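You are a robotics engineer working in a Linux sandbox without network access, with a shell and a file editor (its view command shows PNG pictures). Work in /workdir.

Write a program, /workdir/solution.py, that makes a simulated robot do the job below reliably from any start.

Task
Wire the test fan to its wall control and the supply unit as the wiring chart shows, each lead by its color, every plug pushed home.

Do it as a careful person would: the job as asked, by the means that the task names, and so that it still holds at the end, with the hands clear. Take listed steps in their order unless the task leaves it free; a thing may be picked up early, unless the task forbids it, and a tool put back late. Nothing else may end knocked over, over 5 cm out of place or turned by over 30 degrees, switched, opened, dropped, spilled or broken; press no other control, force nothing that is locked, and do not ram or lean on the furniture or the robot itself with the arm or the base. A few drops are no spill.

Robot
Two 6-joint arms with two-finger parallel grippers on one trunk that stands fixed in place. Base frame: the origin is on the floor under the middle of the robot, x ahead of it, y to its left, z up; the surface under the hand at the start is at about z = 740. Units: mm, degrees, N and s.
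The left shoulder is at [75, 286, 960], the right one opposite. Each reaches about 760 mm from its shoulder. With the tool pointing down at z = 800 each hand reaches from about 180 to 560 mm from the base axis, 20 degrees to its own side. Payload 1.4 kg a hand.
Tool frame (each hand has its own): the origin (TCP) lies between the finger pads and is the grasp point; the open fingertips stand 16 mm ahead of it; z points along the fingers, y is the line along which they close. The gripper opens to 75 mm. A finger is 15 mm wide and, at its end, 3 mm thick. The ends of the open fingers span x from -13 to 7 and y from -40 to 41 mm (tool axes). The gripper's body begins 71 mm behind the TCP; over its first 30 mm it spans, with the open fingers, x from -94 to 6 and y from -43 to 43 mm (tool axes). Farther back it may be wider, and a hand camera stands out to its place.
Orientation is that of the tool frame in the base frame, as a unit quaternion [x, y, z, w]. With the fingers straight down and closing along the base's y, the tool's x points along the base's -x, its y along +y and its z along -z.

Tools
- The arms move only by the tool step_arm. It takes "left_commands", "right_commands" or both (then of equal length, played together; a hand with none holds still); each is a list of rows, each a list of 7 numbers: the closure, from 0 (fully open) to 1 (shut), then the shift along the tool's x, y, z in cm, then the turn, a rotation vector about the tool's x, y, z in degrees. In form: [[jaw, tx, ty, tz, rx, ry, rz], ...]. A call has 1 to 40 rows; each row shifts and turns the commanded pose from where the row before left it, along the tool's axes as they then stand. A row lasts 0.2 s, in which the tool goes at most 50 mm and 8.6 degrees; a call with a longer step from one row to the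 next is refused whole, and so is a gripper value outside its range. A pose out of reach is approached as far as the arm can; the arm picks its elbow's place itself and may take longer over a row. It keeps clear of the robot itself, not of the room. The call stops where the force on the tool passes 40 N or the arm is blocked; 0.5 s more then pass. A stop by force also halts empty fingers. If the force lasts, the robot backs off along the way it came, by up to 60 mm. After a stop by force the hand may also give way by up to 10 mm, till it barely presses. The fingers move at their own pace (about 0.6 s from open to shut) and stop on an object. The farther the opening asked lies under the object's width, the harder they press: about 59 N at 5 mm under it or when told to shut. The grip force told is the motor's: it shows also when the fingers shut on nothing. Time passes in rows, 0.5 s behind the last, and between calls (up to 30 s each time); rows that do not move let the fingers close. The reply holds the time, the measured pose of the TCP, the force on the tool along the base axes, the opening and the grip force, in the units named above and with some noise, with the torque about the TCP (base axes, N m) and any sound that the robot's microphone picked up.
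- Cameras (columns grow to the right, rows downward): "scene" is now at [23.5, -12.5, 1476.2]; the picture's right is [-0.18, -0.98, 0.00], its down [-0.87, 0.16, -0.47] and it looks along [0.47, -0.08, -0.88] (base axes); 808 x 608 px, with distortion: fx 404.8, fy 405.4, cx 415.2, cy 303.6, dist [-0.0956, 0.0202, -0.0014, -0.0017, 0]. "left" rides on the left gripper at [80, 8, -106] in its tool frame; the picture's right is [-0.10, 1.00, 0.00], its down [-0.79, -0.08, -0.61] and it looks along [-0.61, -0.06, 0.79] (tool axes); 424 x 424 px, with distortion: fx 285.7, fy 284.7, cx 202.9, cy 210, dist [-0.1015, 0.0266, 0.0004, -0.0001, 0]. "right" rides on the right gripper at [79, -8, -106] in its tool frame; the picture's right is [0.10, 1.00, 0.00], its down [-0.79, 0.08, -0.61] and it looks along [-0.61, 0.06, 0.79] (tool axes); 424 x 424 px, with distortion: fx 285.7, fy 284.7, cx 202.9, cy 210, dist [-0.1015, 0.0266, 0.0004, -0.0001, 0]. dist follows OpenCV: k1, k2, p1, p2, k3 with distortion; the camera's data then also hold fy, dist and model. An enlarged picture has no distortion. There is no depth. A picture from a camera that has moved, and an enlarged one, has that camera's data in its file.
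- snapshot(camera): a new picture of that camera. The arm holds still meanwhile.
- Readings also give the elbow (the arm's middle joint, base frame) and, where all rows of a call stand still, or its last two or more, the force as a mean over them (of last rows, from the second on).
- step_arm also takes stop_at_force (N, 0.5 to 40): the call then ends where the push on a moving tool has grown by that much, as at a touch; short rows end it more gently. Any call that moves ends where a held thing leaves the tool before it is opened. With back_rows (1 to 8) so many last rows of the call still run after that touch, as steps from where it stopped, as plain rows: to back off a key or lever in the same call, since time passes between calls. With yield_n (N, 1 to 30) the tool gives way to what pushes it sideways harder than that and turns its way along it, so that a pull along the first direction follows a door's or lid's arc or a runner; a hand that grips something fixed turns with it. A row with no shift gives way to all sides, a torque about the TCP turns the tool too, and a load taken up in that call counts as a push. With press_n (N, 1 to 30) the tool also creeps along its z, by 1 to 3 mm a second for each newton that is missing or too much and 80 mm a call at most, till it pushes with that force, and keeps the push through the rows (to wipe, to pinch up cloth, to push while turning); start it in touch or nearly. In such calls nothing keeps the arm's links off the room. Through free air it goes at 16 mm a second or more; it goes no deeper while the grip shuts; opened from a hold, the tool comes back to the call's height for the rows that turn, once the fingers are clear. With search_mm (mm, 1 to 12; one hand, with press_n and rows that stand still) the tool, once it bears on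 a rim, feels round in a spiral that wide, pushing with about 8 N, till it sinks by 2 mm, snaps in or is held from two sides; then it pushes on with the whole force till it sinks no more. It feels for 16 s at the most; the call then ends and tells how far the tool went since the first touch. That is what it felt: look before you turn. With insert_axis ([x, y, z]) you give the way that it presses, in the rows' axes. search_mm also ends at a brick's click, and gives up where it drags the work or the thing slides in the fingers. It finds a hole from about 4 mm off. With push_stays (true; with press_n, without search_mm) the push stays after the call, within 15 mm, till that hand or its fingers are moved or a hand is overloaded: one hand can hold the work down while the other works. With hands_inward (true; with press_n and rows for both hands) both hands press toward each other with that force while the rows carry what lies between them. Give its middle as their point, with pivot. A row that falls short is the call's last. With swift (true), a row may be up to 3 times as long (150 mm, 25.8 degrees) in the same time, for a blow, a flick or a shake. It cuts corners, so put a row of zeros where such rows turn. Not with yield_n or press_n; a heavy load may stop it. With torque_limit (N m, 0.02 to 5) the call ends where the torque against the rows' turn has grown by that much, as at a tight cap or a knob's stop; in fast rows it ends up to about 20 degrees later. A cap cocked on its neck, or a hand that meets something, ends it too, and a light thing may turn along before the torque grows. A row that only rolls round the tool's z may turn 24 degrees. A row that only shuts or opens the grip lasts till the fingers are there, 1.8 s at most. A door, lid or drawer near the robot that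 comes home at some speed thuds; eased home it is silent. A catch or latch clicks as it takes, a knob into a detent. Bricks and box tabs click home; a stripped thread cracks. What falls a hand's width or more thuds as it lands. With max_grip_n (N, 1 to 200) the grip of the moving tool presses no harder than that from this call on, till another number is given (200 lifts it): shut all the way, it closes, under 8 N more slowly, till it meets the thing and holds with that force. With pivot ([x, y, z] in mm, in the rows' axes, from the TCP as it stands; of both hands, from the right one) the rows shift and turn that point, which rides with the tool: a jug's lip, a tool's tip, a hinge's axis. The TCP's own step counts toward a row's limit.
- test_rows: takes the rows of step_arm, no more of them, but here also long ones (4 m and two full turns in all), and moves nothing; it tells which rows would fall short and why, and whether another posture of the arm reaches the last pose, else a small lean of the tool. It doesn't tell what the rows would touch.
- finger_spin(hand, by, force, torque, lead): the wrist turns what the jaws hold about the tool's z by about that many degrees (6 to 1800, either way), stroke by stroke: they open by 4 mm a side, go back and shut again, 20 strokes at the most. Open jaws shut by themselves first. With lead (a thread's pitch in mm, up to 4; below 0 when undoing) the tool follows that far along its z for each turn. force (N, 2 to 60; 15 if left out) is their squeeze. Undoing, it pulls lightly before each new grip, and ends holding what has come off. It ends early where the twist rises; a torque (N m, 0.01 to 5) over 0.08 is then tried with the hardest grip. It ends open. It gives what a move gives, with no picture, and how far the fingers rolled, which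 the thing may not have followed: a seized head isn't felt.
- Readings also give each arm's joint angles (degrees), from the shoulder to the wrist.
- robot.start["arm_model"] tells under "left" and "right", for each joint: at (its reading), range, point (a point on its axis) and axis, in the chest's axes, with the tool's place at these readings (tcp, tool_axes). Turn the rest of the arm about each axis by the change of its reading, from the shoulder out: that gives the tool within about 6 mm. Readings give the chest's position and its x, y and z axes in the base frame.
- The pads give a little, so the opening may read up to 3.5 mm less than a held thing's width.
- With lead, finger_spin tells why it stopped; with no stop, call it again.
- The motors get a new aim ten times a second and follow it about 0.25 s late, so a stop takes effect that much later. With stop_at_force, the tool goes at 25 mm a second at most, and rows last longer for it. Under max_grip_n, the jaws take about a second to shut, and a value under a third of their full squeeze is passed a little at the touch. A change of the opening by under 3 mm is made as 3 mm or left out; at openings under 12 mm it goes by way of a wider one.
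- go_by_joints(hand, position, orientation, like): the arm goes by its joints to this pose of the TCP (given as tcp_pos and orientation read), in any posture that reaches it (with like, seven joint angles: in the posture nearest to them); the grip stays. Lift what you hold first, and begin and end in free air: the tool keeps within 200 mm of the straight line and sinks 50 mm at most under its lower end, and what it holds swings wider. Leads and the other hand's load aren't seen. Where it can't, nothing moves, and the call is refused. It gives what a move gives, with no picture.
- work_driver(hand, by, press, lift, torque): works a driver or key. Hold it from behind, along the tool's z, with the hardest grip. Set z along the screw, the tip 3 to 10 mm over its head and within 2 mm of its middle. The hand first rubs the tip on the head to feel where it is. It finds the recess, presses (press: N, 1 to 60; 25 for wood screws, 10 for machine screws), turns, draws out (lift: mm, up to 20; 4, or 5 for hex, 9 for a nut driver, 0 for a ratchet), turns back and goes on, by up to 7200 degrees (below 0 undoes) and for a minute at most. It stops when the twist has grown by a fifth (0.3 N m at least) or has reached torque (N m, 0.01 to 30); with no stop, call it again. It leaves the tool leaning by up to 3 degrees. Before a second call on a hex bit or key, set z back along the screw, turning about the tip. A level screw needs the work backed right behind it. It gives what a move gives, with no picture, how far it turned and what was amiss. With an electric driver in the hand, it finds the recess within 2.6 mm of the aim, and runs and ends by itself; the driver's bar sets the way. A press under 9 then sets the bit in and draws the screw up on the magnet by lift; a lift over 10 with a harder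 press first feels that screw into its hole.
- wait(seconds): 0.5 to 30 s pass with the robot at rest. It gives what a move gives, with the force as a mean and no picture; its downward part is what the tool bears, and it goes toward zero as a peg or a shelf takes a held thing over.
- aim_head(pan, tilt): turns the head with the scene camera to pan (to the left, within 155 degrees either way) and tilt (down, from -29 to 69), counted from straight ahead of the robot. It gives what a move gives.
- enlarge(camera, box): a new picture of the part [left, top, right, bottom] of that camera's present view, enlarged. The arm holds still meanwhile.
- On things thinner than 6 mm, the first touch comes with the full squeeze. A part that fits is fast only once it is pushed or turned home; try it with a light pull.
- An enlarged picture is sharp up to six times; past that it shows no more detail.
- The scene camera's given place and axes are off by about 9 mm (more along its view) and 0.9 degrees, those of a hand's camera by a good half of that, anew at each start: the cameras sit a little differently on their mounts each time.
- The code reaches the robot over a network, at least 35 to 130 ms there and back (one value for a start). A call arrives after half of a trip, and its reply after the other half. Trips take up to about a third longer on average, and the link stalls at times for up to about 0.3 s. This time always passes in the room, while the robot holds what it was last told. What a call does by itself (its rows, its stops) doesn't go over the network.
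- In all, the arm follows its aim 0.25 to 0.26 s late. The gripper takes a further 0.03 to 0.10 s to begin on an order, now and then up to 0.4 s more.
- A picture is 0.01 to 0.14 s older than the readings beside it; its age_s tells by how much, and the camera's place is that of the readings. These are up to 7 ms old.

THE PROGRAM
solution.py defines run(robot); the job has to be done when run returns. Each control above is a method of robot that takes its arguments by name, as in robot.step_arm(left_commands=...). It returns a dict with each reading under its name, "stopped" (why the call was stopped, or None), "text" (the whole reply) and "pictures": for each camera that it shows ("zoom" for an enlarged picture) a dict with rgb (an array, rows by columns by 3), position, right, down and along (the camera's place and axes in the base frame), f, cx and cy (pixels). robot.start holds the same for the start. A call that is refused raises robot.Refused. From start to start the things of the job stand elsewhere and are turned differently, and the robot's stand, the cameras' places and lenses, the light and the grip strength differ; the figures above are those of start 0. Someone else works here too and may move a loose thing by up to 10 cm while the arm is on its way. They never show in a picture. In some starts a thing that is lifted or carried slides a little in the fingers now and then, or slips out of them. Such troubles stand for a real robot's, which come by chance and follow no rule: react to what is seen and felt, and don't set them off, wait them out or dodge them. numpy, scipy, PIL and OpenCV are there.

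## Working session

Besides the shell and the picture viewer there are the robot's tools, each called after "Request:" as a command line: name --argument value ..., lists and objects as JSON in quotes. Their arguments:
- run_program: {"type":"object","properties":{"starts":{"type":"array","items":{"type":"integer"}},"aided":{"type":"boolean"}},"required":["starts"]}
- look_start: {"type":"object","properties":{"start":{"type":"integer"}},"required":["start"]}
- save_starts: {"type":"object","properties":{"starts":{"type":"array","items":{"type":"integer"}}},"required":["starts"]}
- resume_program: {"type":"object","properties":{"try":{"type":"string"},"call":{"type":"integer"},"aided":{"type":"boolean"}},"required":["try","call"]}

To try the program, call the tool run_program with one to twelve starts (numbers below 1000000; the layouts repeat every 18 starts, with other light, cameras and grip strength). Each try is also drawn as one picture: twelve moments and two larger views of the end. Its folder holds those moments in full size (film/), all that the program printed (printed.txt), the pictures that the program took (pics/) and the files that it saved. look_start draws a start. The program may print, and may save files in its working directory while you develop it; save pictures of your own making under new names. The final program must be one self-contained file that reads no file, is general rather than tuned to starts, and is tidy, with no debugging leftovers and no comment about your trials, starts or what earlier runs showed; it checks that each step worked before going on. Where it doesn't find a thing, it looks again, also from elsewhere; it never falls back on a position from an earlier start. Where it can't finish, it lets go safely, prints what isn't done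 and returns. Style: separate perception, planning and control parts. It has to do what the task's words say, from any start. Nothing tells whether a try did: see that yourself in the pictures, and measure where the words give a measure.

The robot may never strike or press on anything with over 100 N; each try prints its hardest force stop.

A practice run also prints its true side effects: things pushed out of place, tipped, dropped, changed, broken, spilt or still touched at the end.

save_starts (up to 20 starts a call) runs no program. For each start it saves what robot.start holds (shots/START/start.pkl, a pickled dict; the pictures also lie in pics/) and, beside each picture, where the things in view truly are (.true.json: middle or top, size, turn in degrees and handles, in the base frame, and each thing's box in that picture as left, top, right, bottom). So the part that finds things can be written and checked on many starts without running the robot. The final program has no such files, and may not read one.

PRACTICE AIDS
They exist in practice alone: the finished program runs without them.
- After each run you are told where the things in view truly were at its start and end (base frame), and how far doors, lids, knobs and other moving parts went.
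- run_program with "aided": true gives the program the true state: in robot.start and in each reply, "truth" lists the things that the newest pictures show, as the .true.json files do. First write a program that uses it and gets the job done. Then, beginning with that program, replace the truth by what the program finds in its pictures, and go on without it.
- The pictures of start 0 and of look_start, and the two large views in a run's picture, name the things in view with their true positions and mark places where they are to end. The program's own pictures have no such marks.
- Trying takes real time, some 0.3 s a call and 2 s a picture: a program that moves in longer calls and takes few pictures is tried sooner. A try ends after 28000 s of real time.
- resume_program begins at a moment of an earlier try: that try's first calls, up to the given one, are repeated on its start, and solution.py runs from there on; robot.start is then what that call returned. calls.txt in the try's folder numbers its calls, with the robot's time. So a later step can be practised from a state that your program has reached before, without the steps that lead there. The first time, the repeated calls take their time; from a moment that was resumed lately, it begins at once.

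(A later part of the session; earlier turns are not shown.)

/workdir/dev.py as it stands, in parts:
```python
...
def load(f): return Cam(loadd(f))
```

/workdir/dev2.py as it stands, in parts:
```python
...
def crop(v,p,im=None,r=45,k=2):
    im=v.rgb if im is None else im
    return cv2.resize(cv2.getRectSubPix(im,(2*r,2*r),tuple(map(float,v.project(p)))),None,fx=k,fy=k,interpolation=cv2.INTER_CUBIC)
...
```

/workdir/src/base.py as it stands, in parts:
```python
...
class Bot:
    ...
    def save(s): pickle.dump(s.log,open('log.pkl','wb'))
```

```bash
cd /workdir && ls runs/029_start230/pics | grep png | sort -n | awk -F_ '$1>255 && $1<290' | tr '\n' ' '; python3 - <<'E'
from PIL import Image
import glob
def tile(fs,cols,w,h,out):
    im=Image.new('RGB',(cols*w,((len(fs)+cols-1)//cols)*h))
    for k,f in enumerate(fs):
        im.paste(Image.open(f).convert('RGB').resize((w,h)),((k%cols)*w,(k//cols)*h))
    im.save(out)
tile(['runs/029_start227/pics/%d_zoom.png'%k for k in (1084,1085,1086)],2,808,608,'pics/m.png')
E
```

```text
259_zoom.png 261_zoom.png 267_zoom.png 273_zoom.png 279_zoom.png 280_zoom.png 281_zoom.png 282_zoom.png 283_zoom.png 284_zoom.png 289_zoom.png 
```

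View /workdir/pics/m.png

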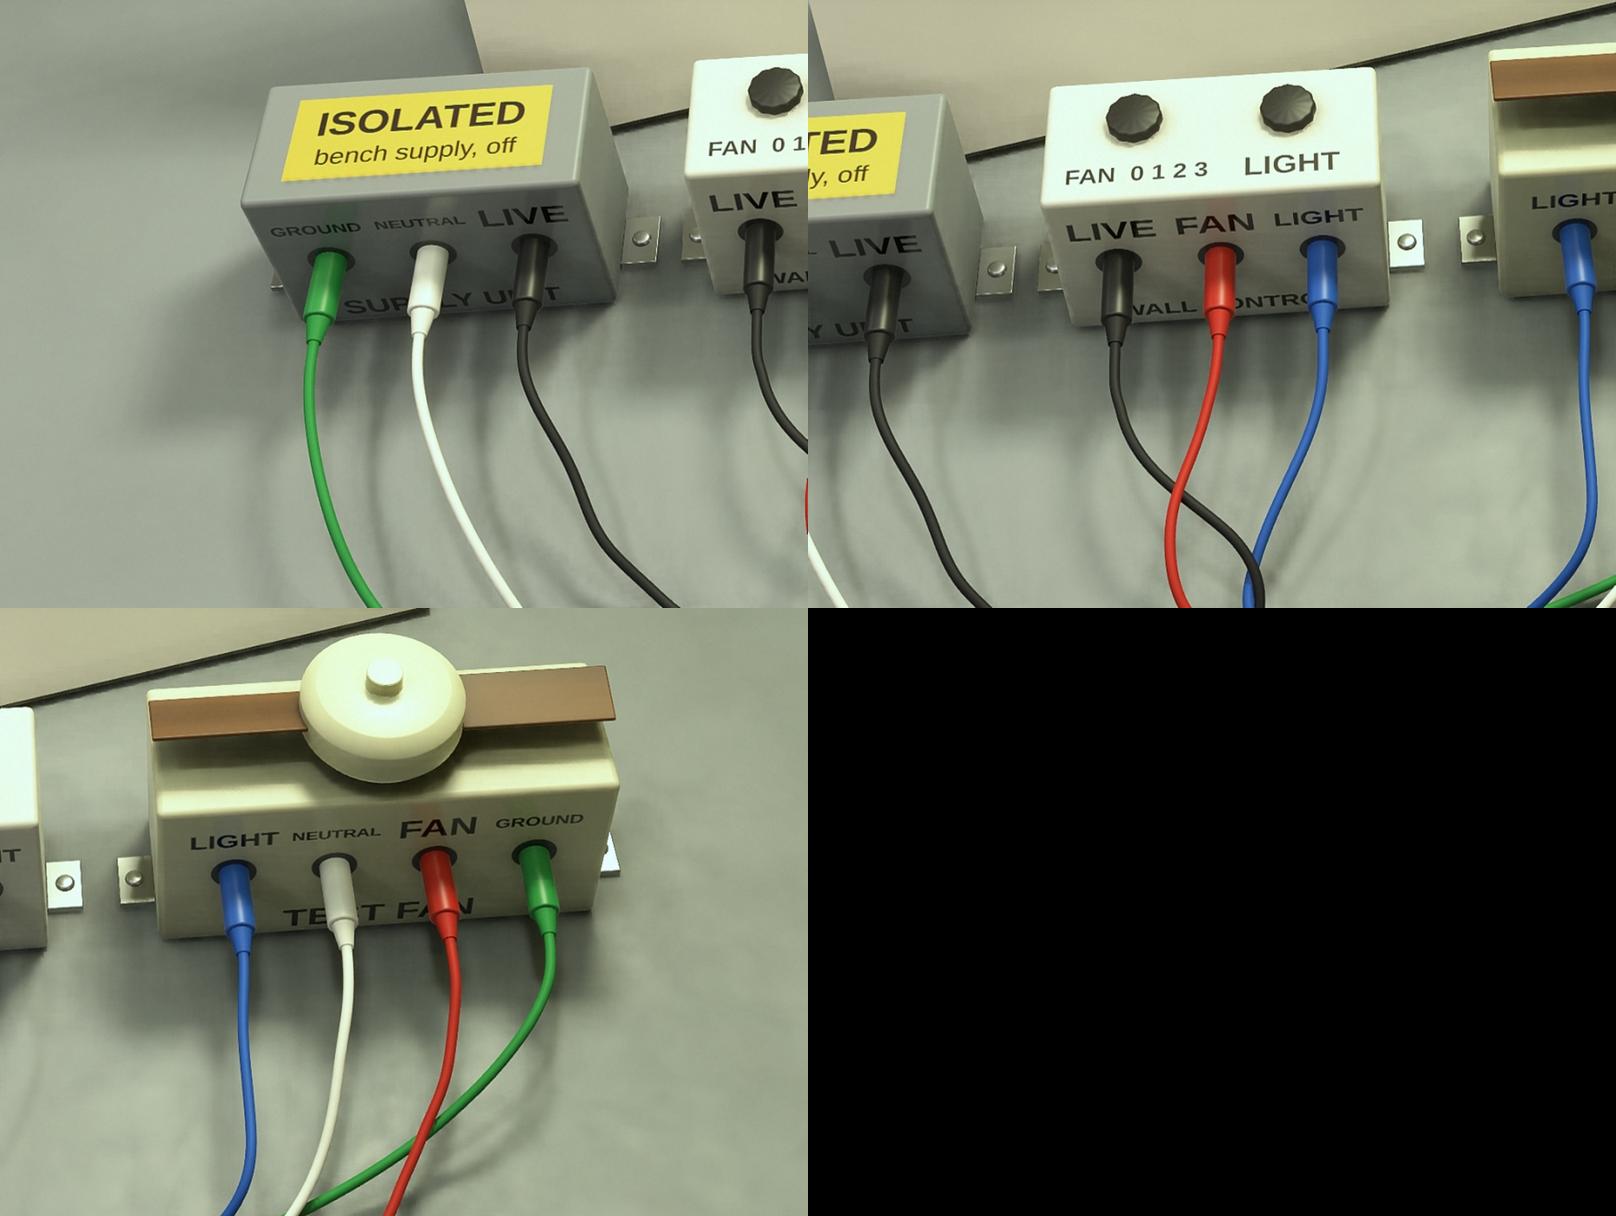

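```bash
cd /workdir && python3 - <<'E'
from PIL import Image
import json
def tile(fs,cols,w,h,out):
    im=Image.new('RGB',(cols*w,((len(fs)+cols-1)//cols)*h))
    for k,f in enumerate(fs):
        a=Image.open(f).convert('RGB'); a.thumbnail((w,h)); im.paste(a,((k%cols)*w,(k//cols)*h))
    im.save(out)
tile(['runs/029_start230/pics/%d_zoom.png'%k for k in (259,261,267,273,253,283)],3,500,424,'pics/m.png')
for k in (259,261,267,273): 
    d=json.load(open('runs/029_start230/pics/%d_zoom.json'%k)); print(k,d['position'],d['along'])
E
```

```text
259 [254.1, 217.0, 841.4] [0.9849, 0.0422, -0.1679]
261 [257.5, 212.6, 813.0] [0.9825, 0.0847, -0.1664]
267 [256.5, 212.5, 785.0] [0.9831, 0.0886, -0.1605]
273 [258.5, 214.1, 785.9] [0.9817, 0.0872, -0.1693]
```

View /workdir/pics/m.png

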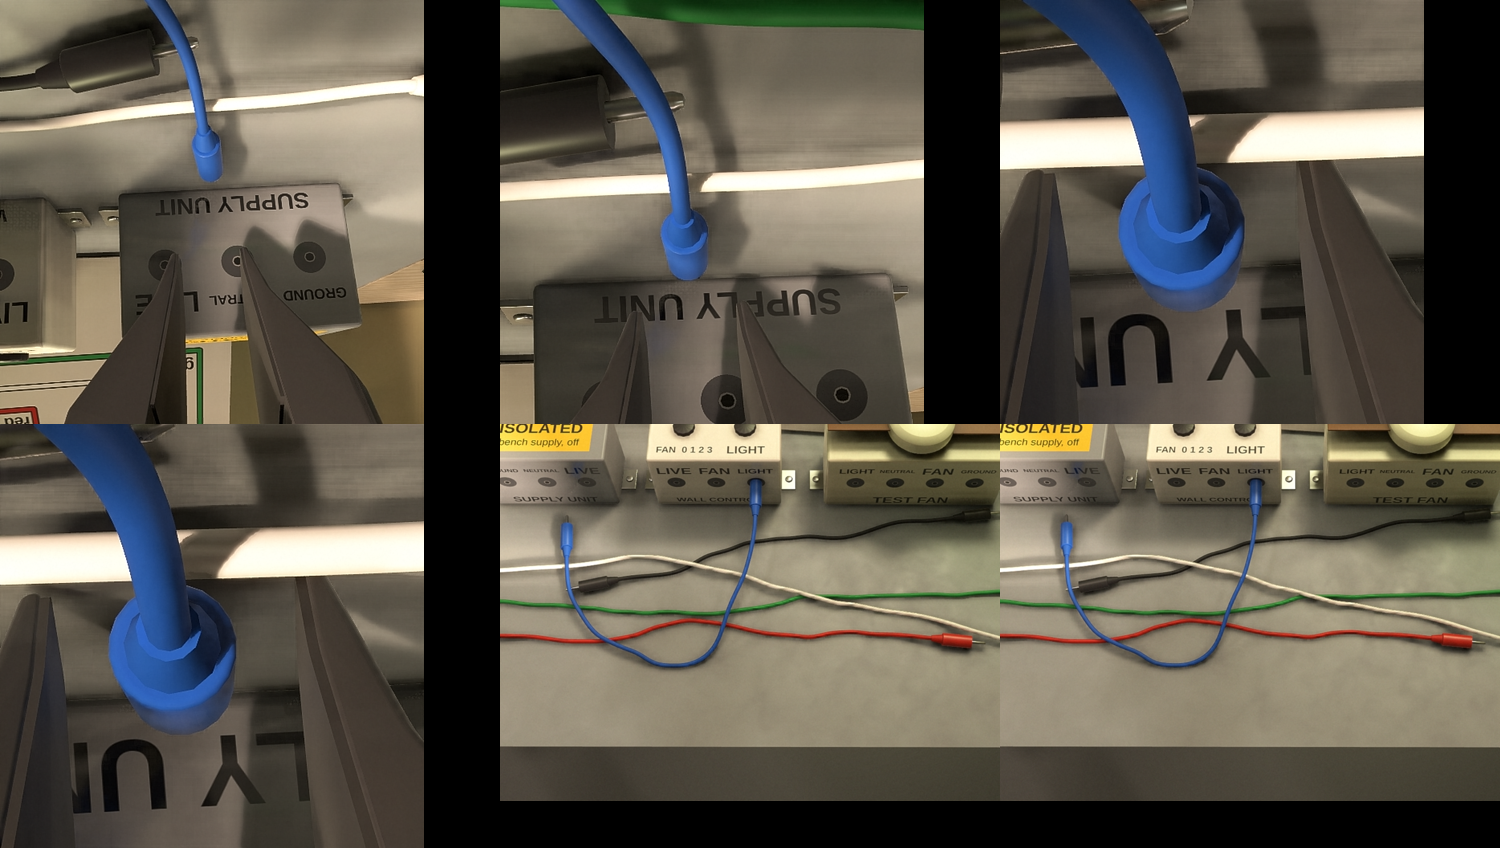

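```bash
cd /workdir && python3 - <<'E'
from PIL import Image, ImageDraw
import json,glob,os
fs=sorted(glob.glob('runs/029_start227/pics/*_zoom.png'),key=lambda f:int(os.path.basename(f).split('_')[0]))
sv=[];run=[]
for f in fs:
    k=int(os.path.basename(f).split('_')[0]); sz=Image.open(f).size
    if sz[0]>600: run.append(k)
    else:
        if len(run)>=6: sv.append(run)
        run=[]
sv.append(run)
print([s[0] for s in sv])
sel=[s for s in sv if s[0]>600]
im=Image.new('RGB',(4*400,3*300))
for i,s in enumerate(sel[:12]):
    a=Image.open('runs/029_start227/pics/%03d_zoom.png'%s[3]).convert('RGB').resize((400,300)); ImageDraw.Draw(a).text((4,4),str(s[0]),fill='yellow'); im.paste(a,((i%4)*400,(i//4)*300))
im.save('pics/m.png')
E
```

```text
[5, 69, 147, 182, 214, 284, 356, 386, 460, 489, 559, 633, 704, 783, 855, 932, 964, 997, 1084]
```

View /workdir/pics/m.png

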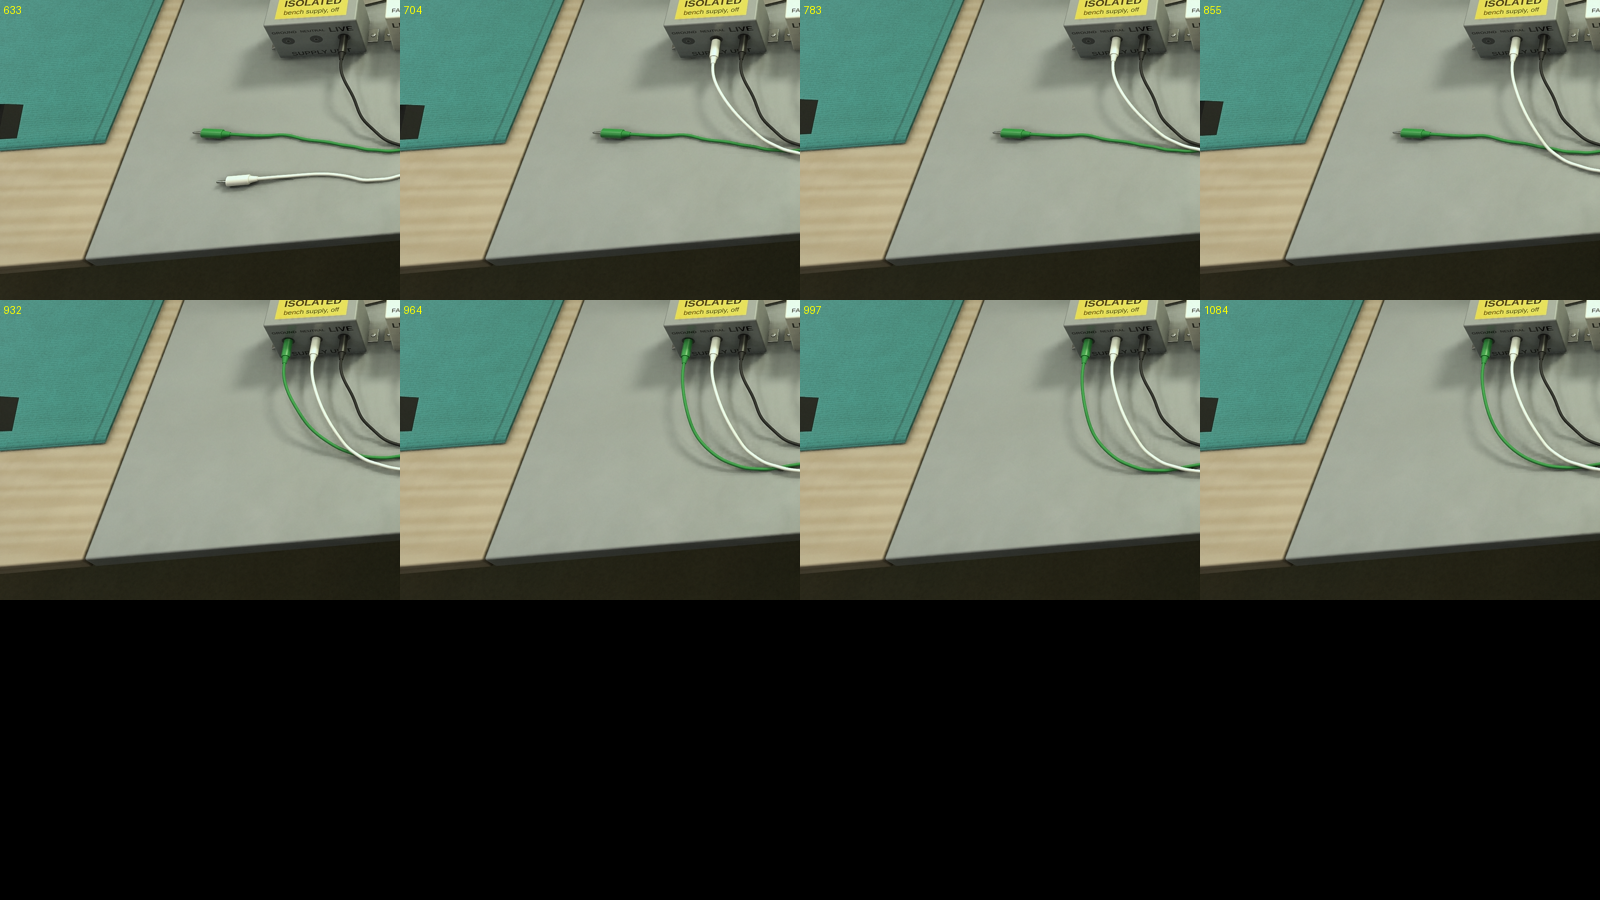

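```bash
cd /workdir && python3 - <<'E'
from PIL import Image, ImageDraw
import glob,os
ds=sorted(glob.glob('runs/029_start*'))
W,H=290,218
im=Image.new('RGB',(6*W,6*H))
for i,d in enumerate(ds):
    fs=sorted(glob.glob(d+'/pics/*_zoom.png'),key=lambda f:int(os.path.basename(f).split('_')[0]))[-6:-3]
    for j,f in enumerate(fs):
        a=Image.open(f).convert('RGB').crop((130,70,690,490)).resize((W,H),Image.LANCZOS)
        if j==0: ImageDraw.Draw(a).text((4,4),d[-3:],fill='red')
        im.paste(a,((i%2*3+j)*W,(i//2)*H))
im.save('pics/m.png')
E
for d in runs/028_start* runs/029_start*; do cmp -s $d/solution.py solution.py || echo differs $d; done; echo checked
grep -n -i -E "truth|pickle|open\(|debug|todo|layout|trial|\bstart [0-9]|earlier run" solution.py
python3 - <<'E'
import ast,re,collections
s=open('/workdir/solution.py').read(); t=ast.parse(s)
names=collections.Counter(re.findall(r'[A-Za-z_]\w*',s))
defs=[n.name for n in ast.walk(t) if isinstance(n,(ast.FunctionDef,ast.ClassDef))]+[n.id for n in ast.walk(t) if isinstance(n,ast.Name) and isinstance(n.ctx,ast.Store)]
print('unused:',sorted({d for d in defs if names[d]==1}), 'longest line',max(map(len,s.splitlines())))
E
```

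```text
checked
unused: ['run'] longest line 140
```

View /workdir/pics/m.png

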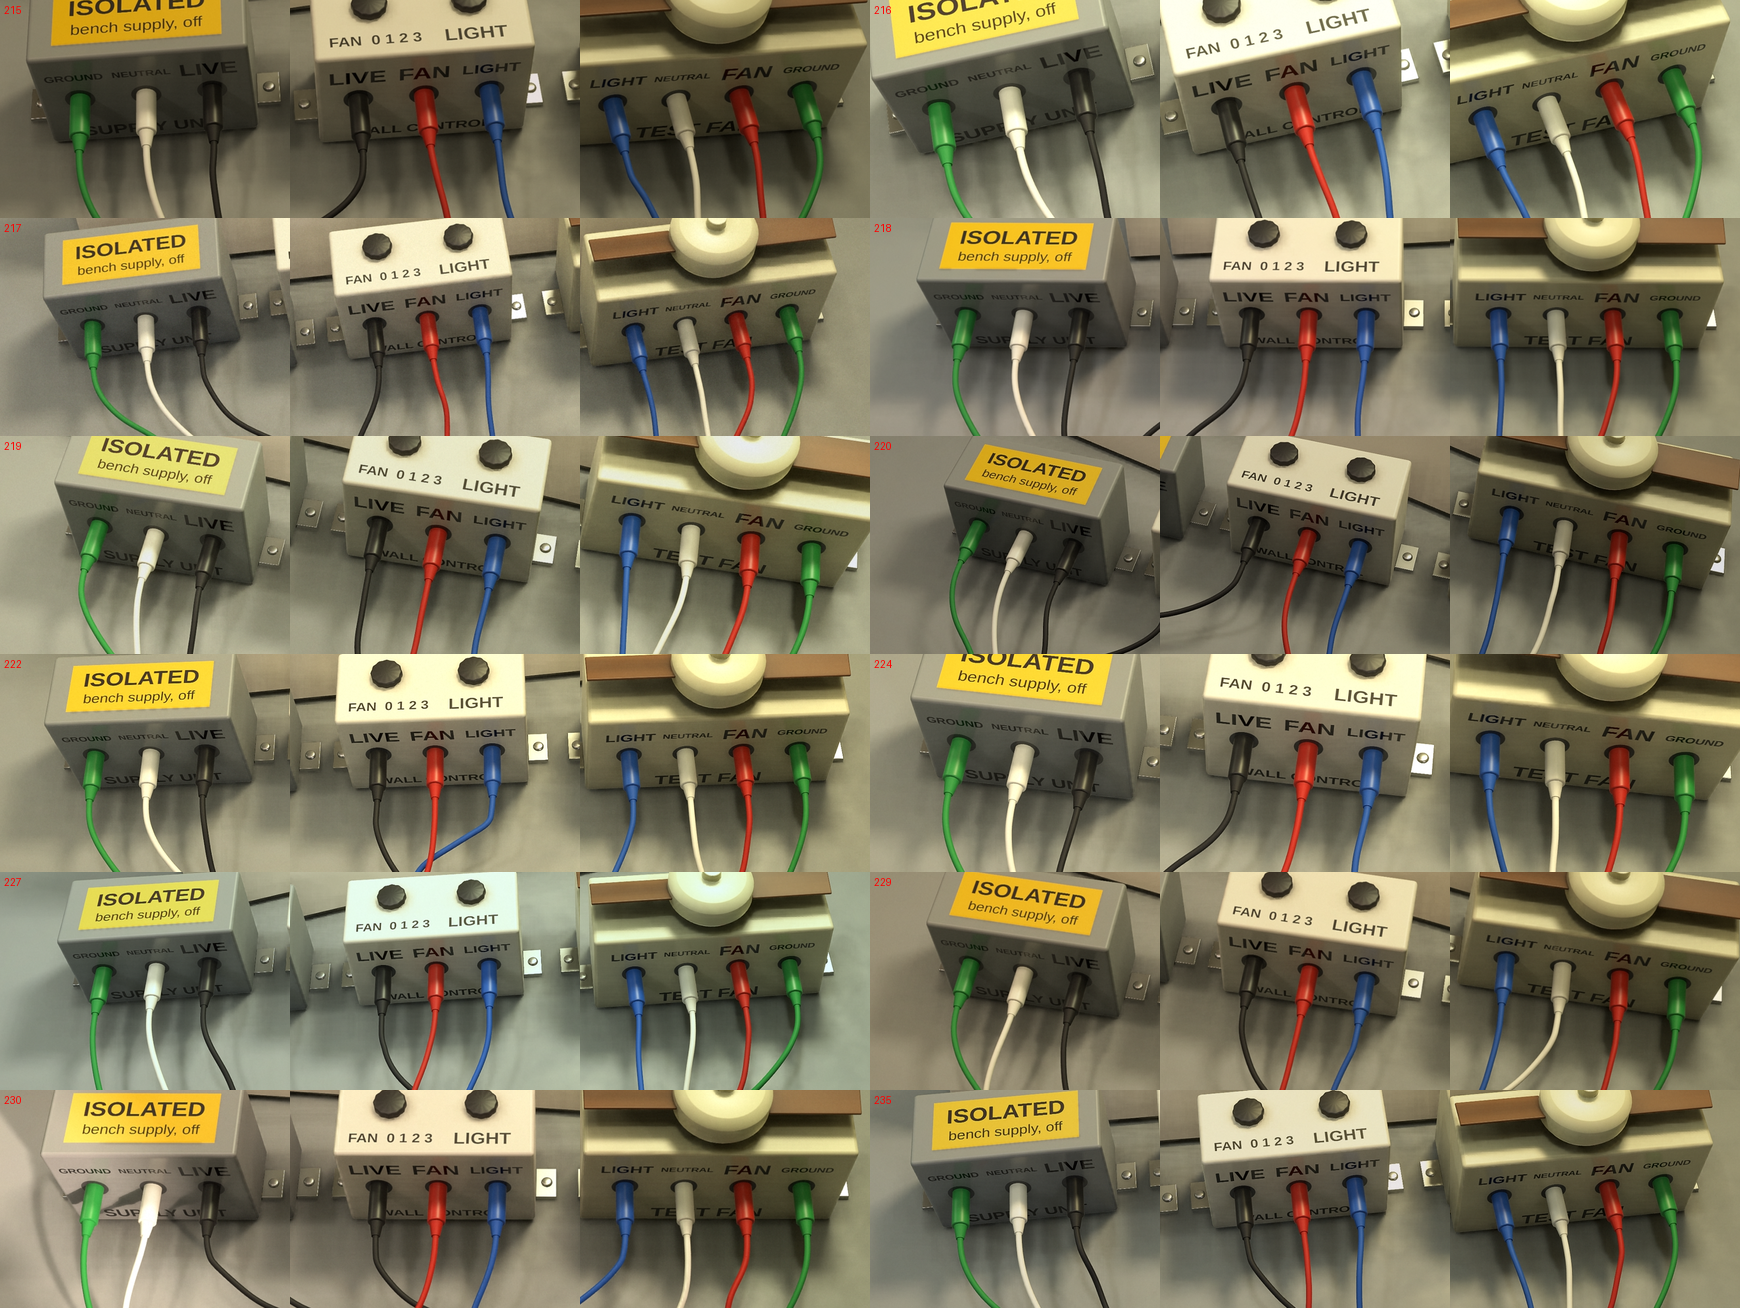

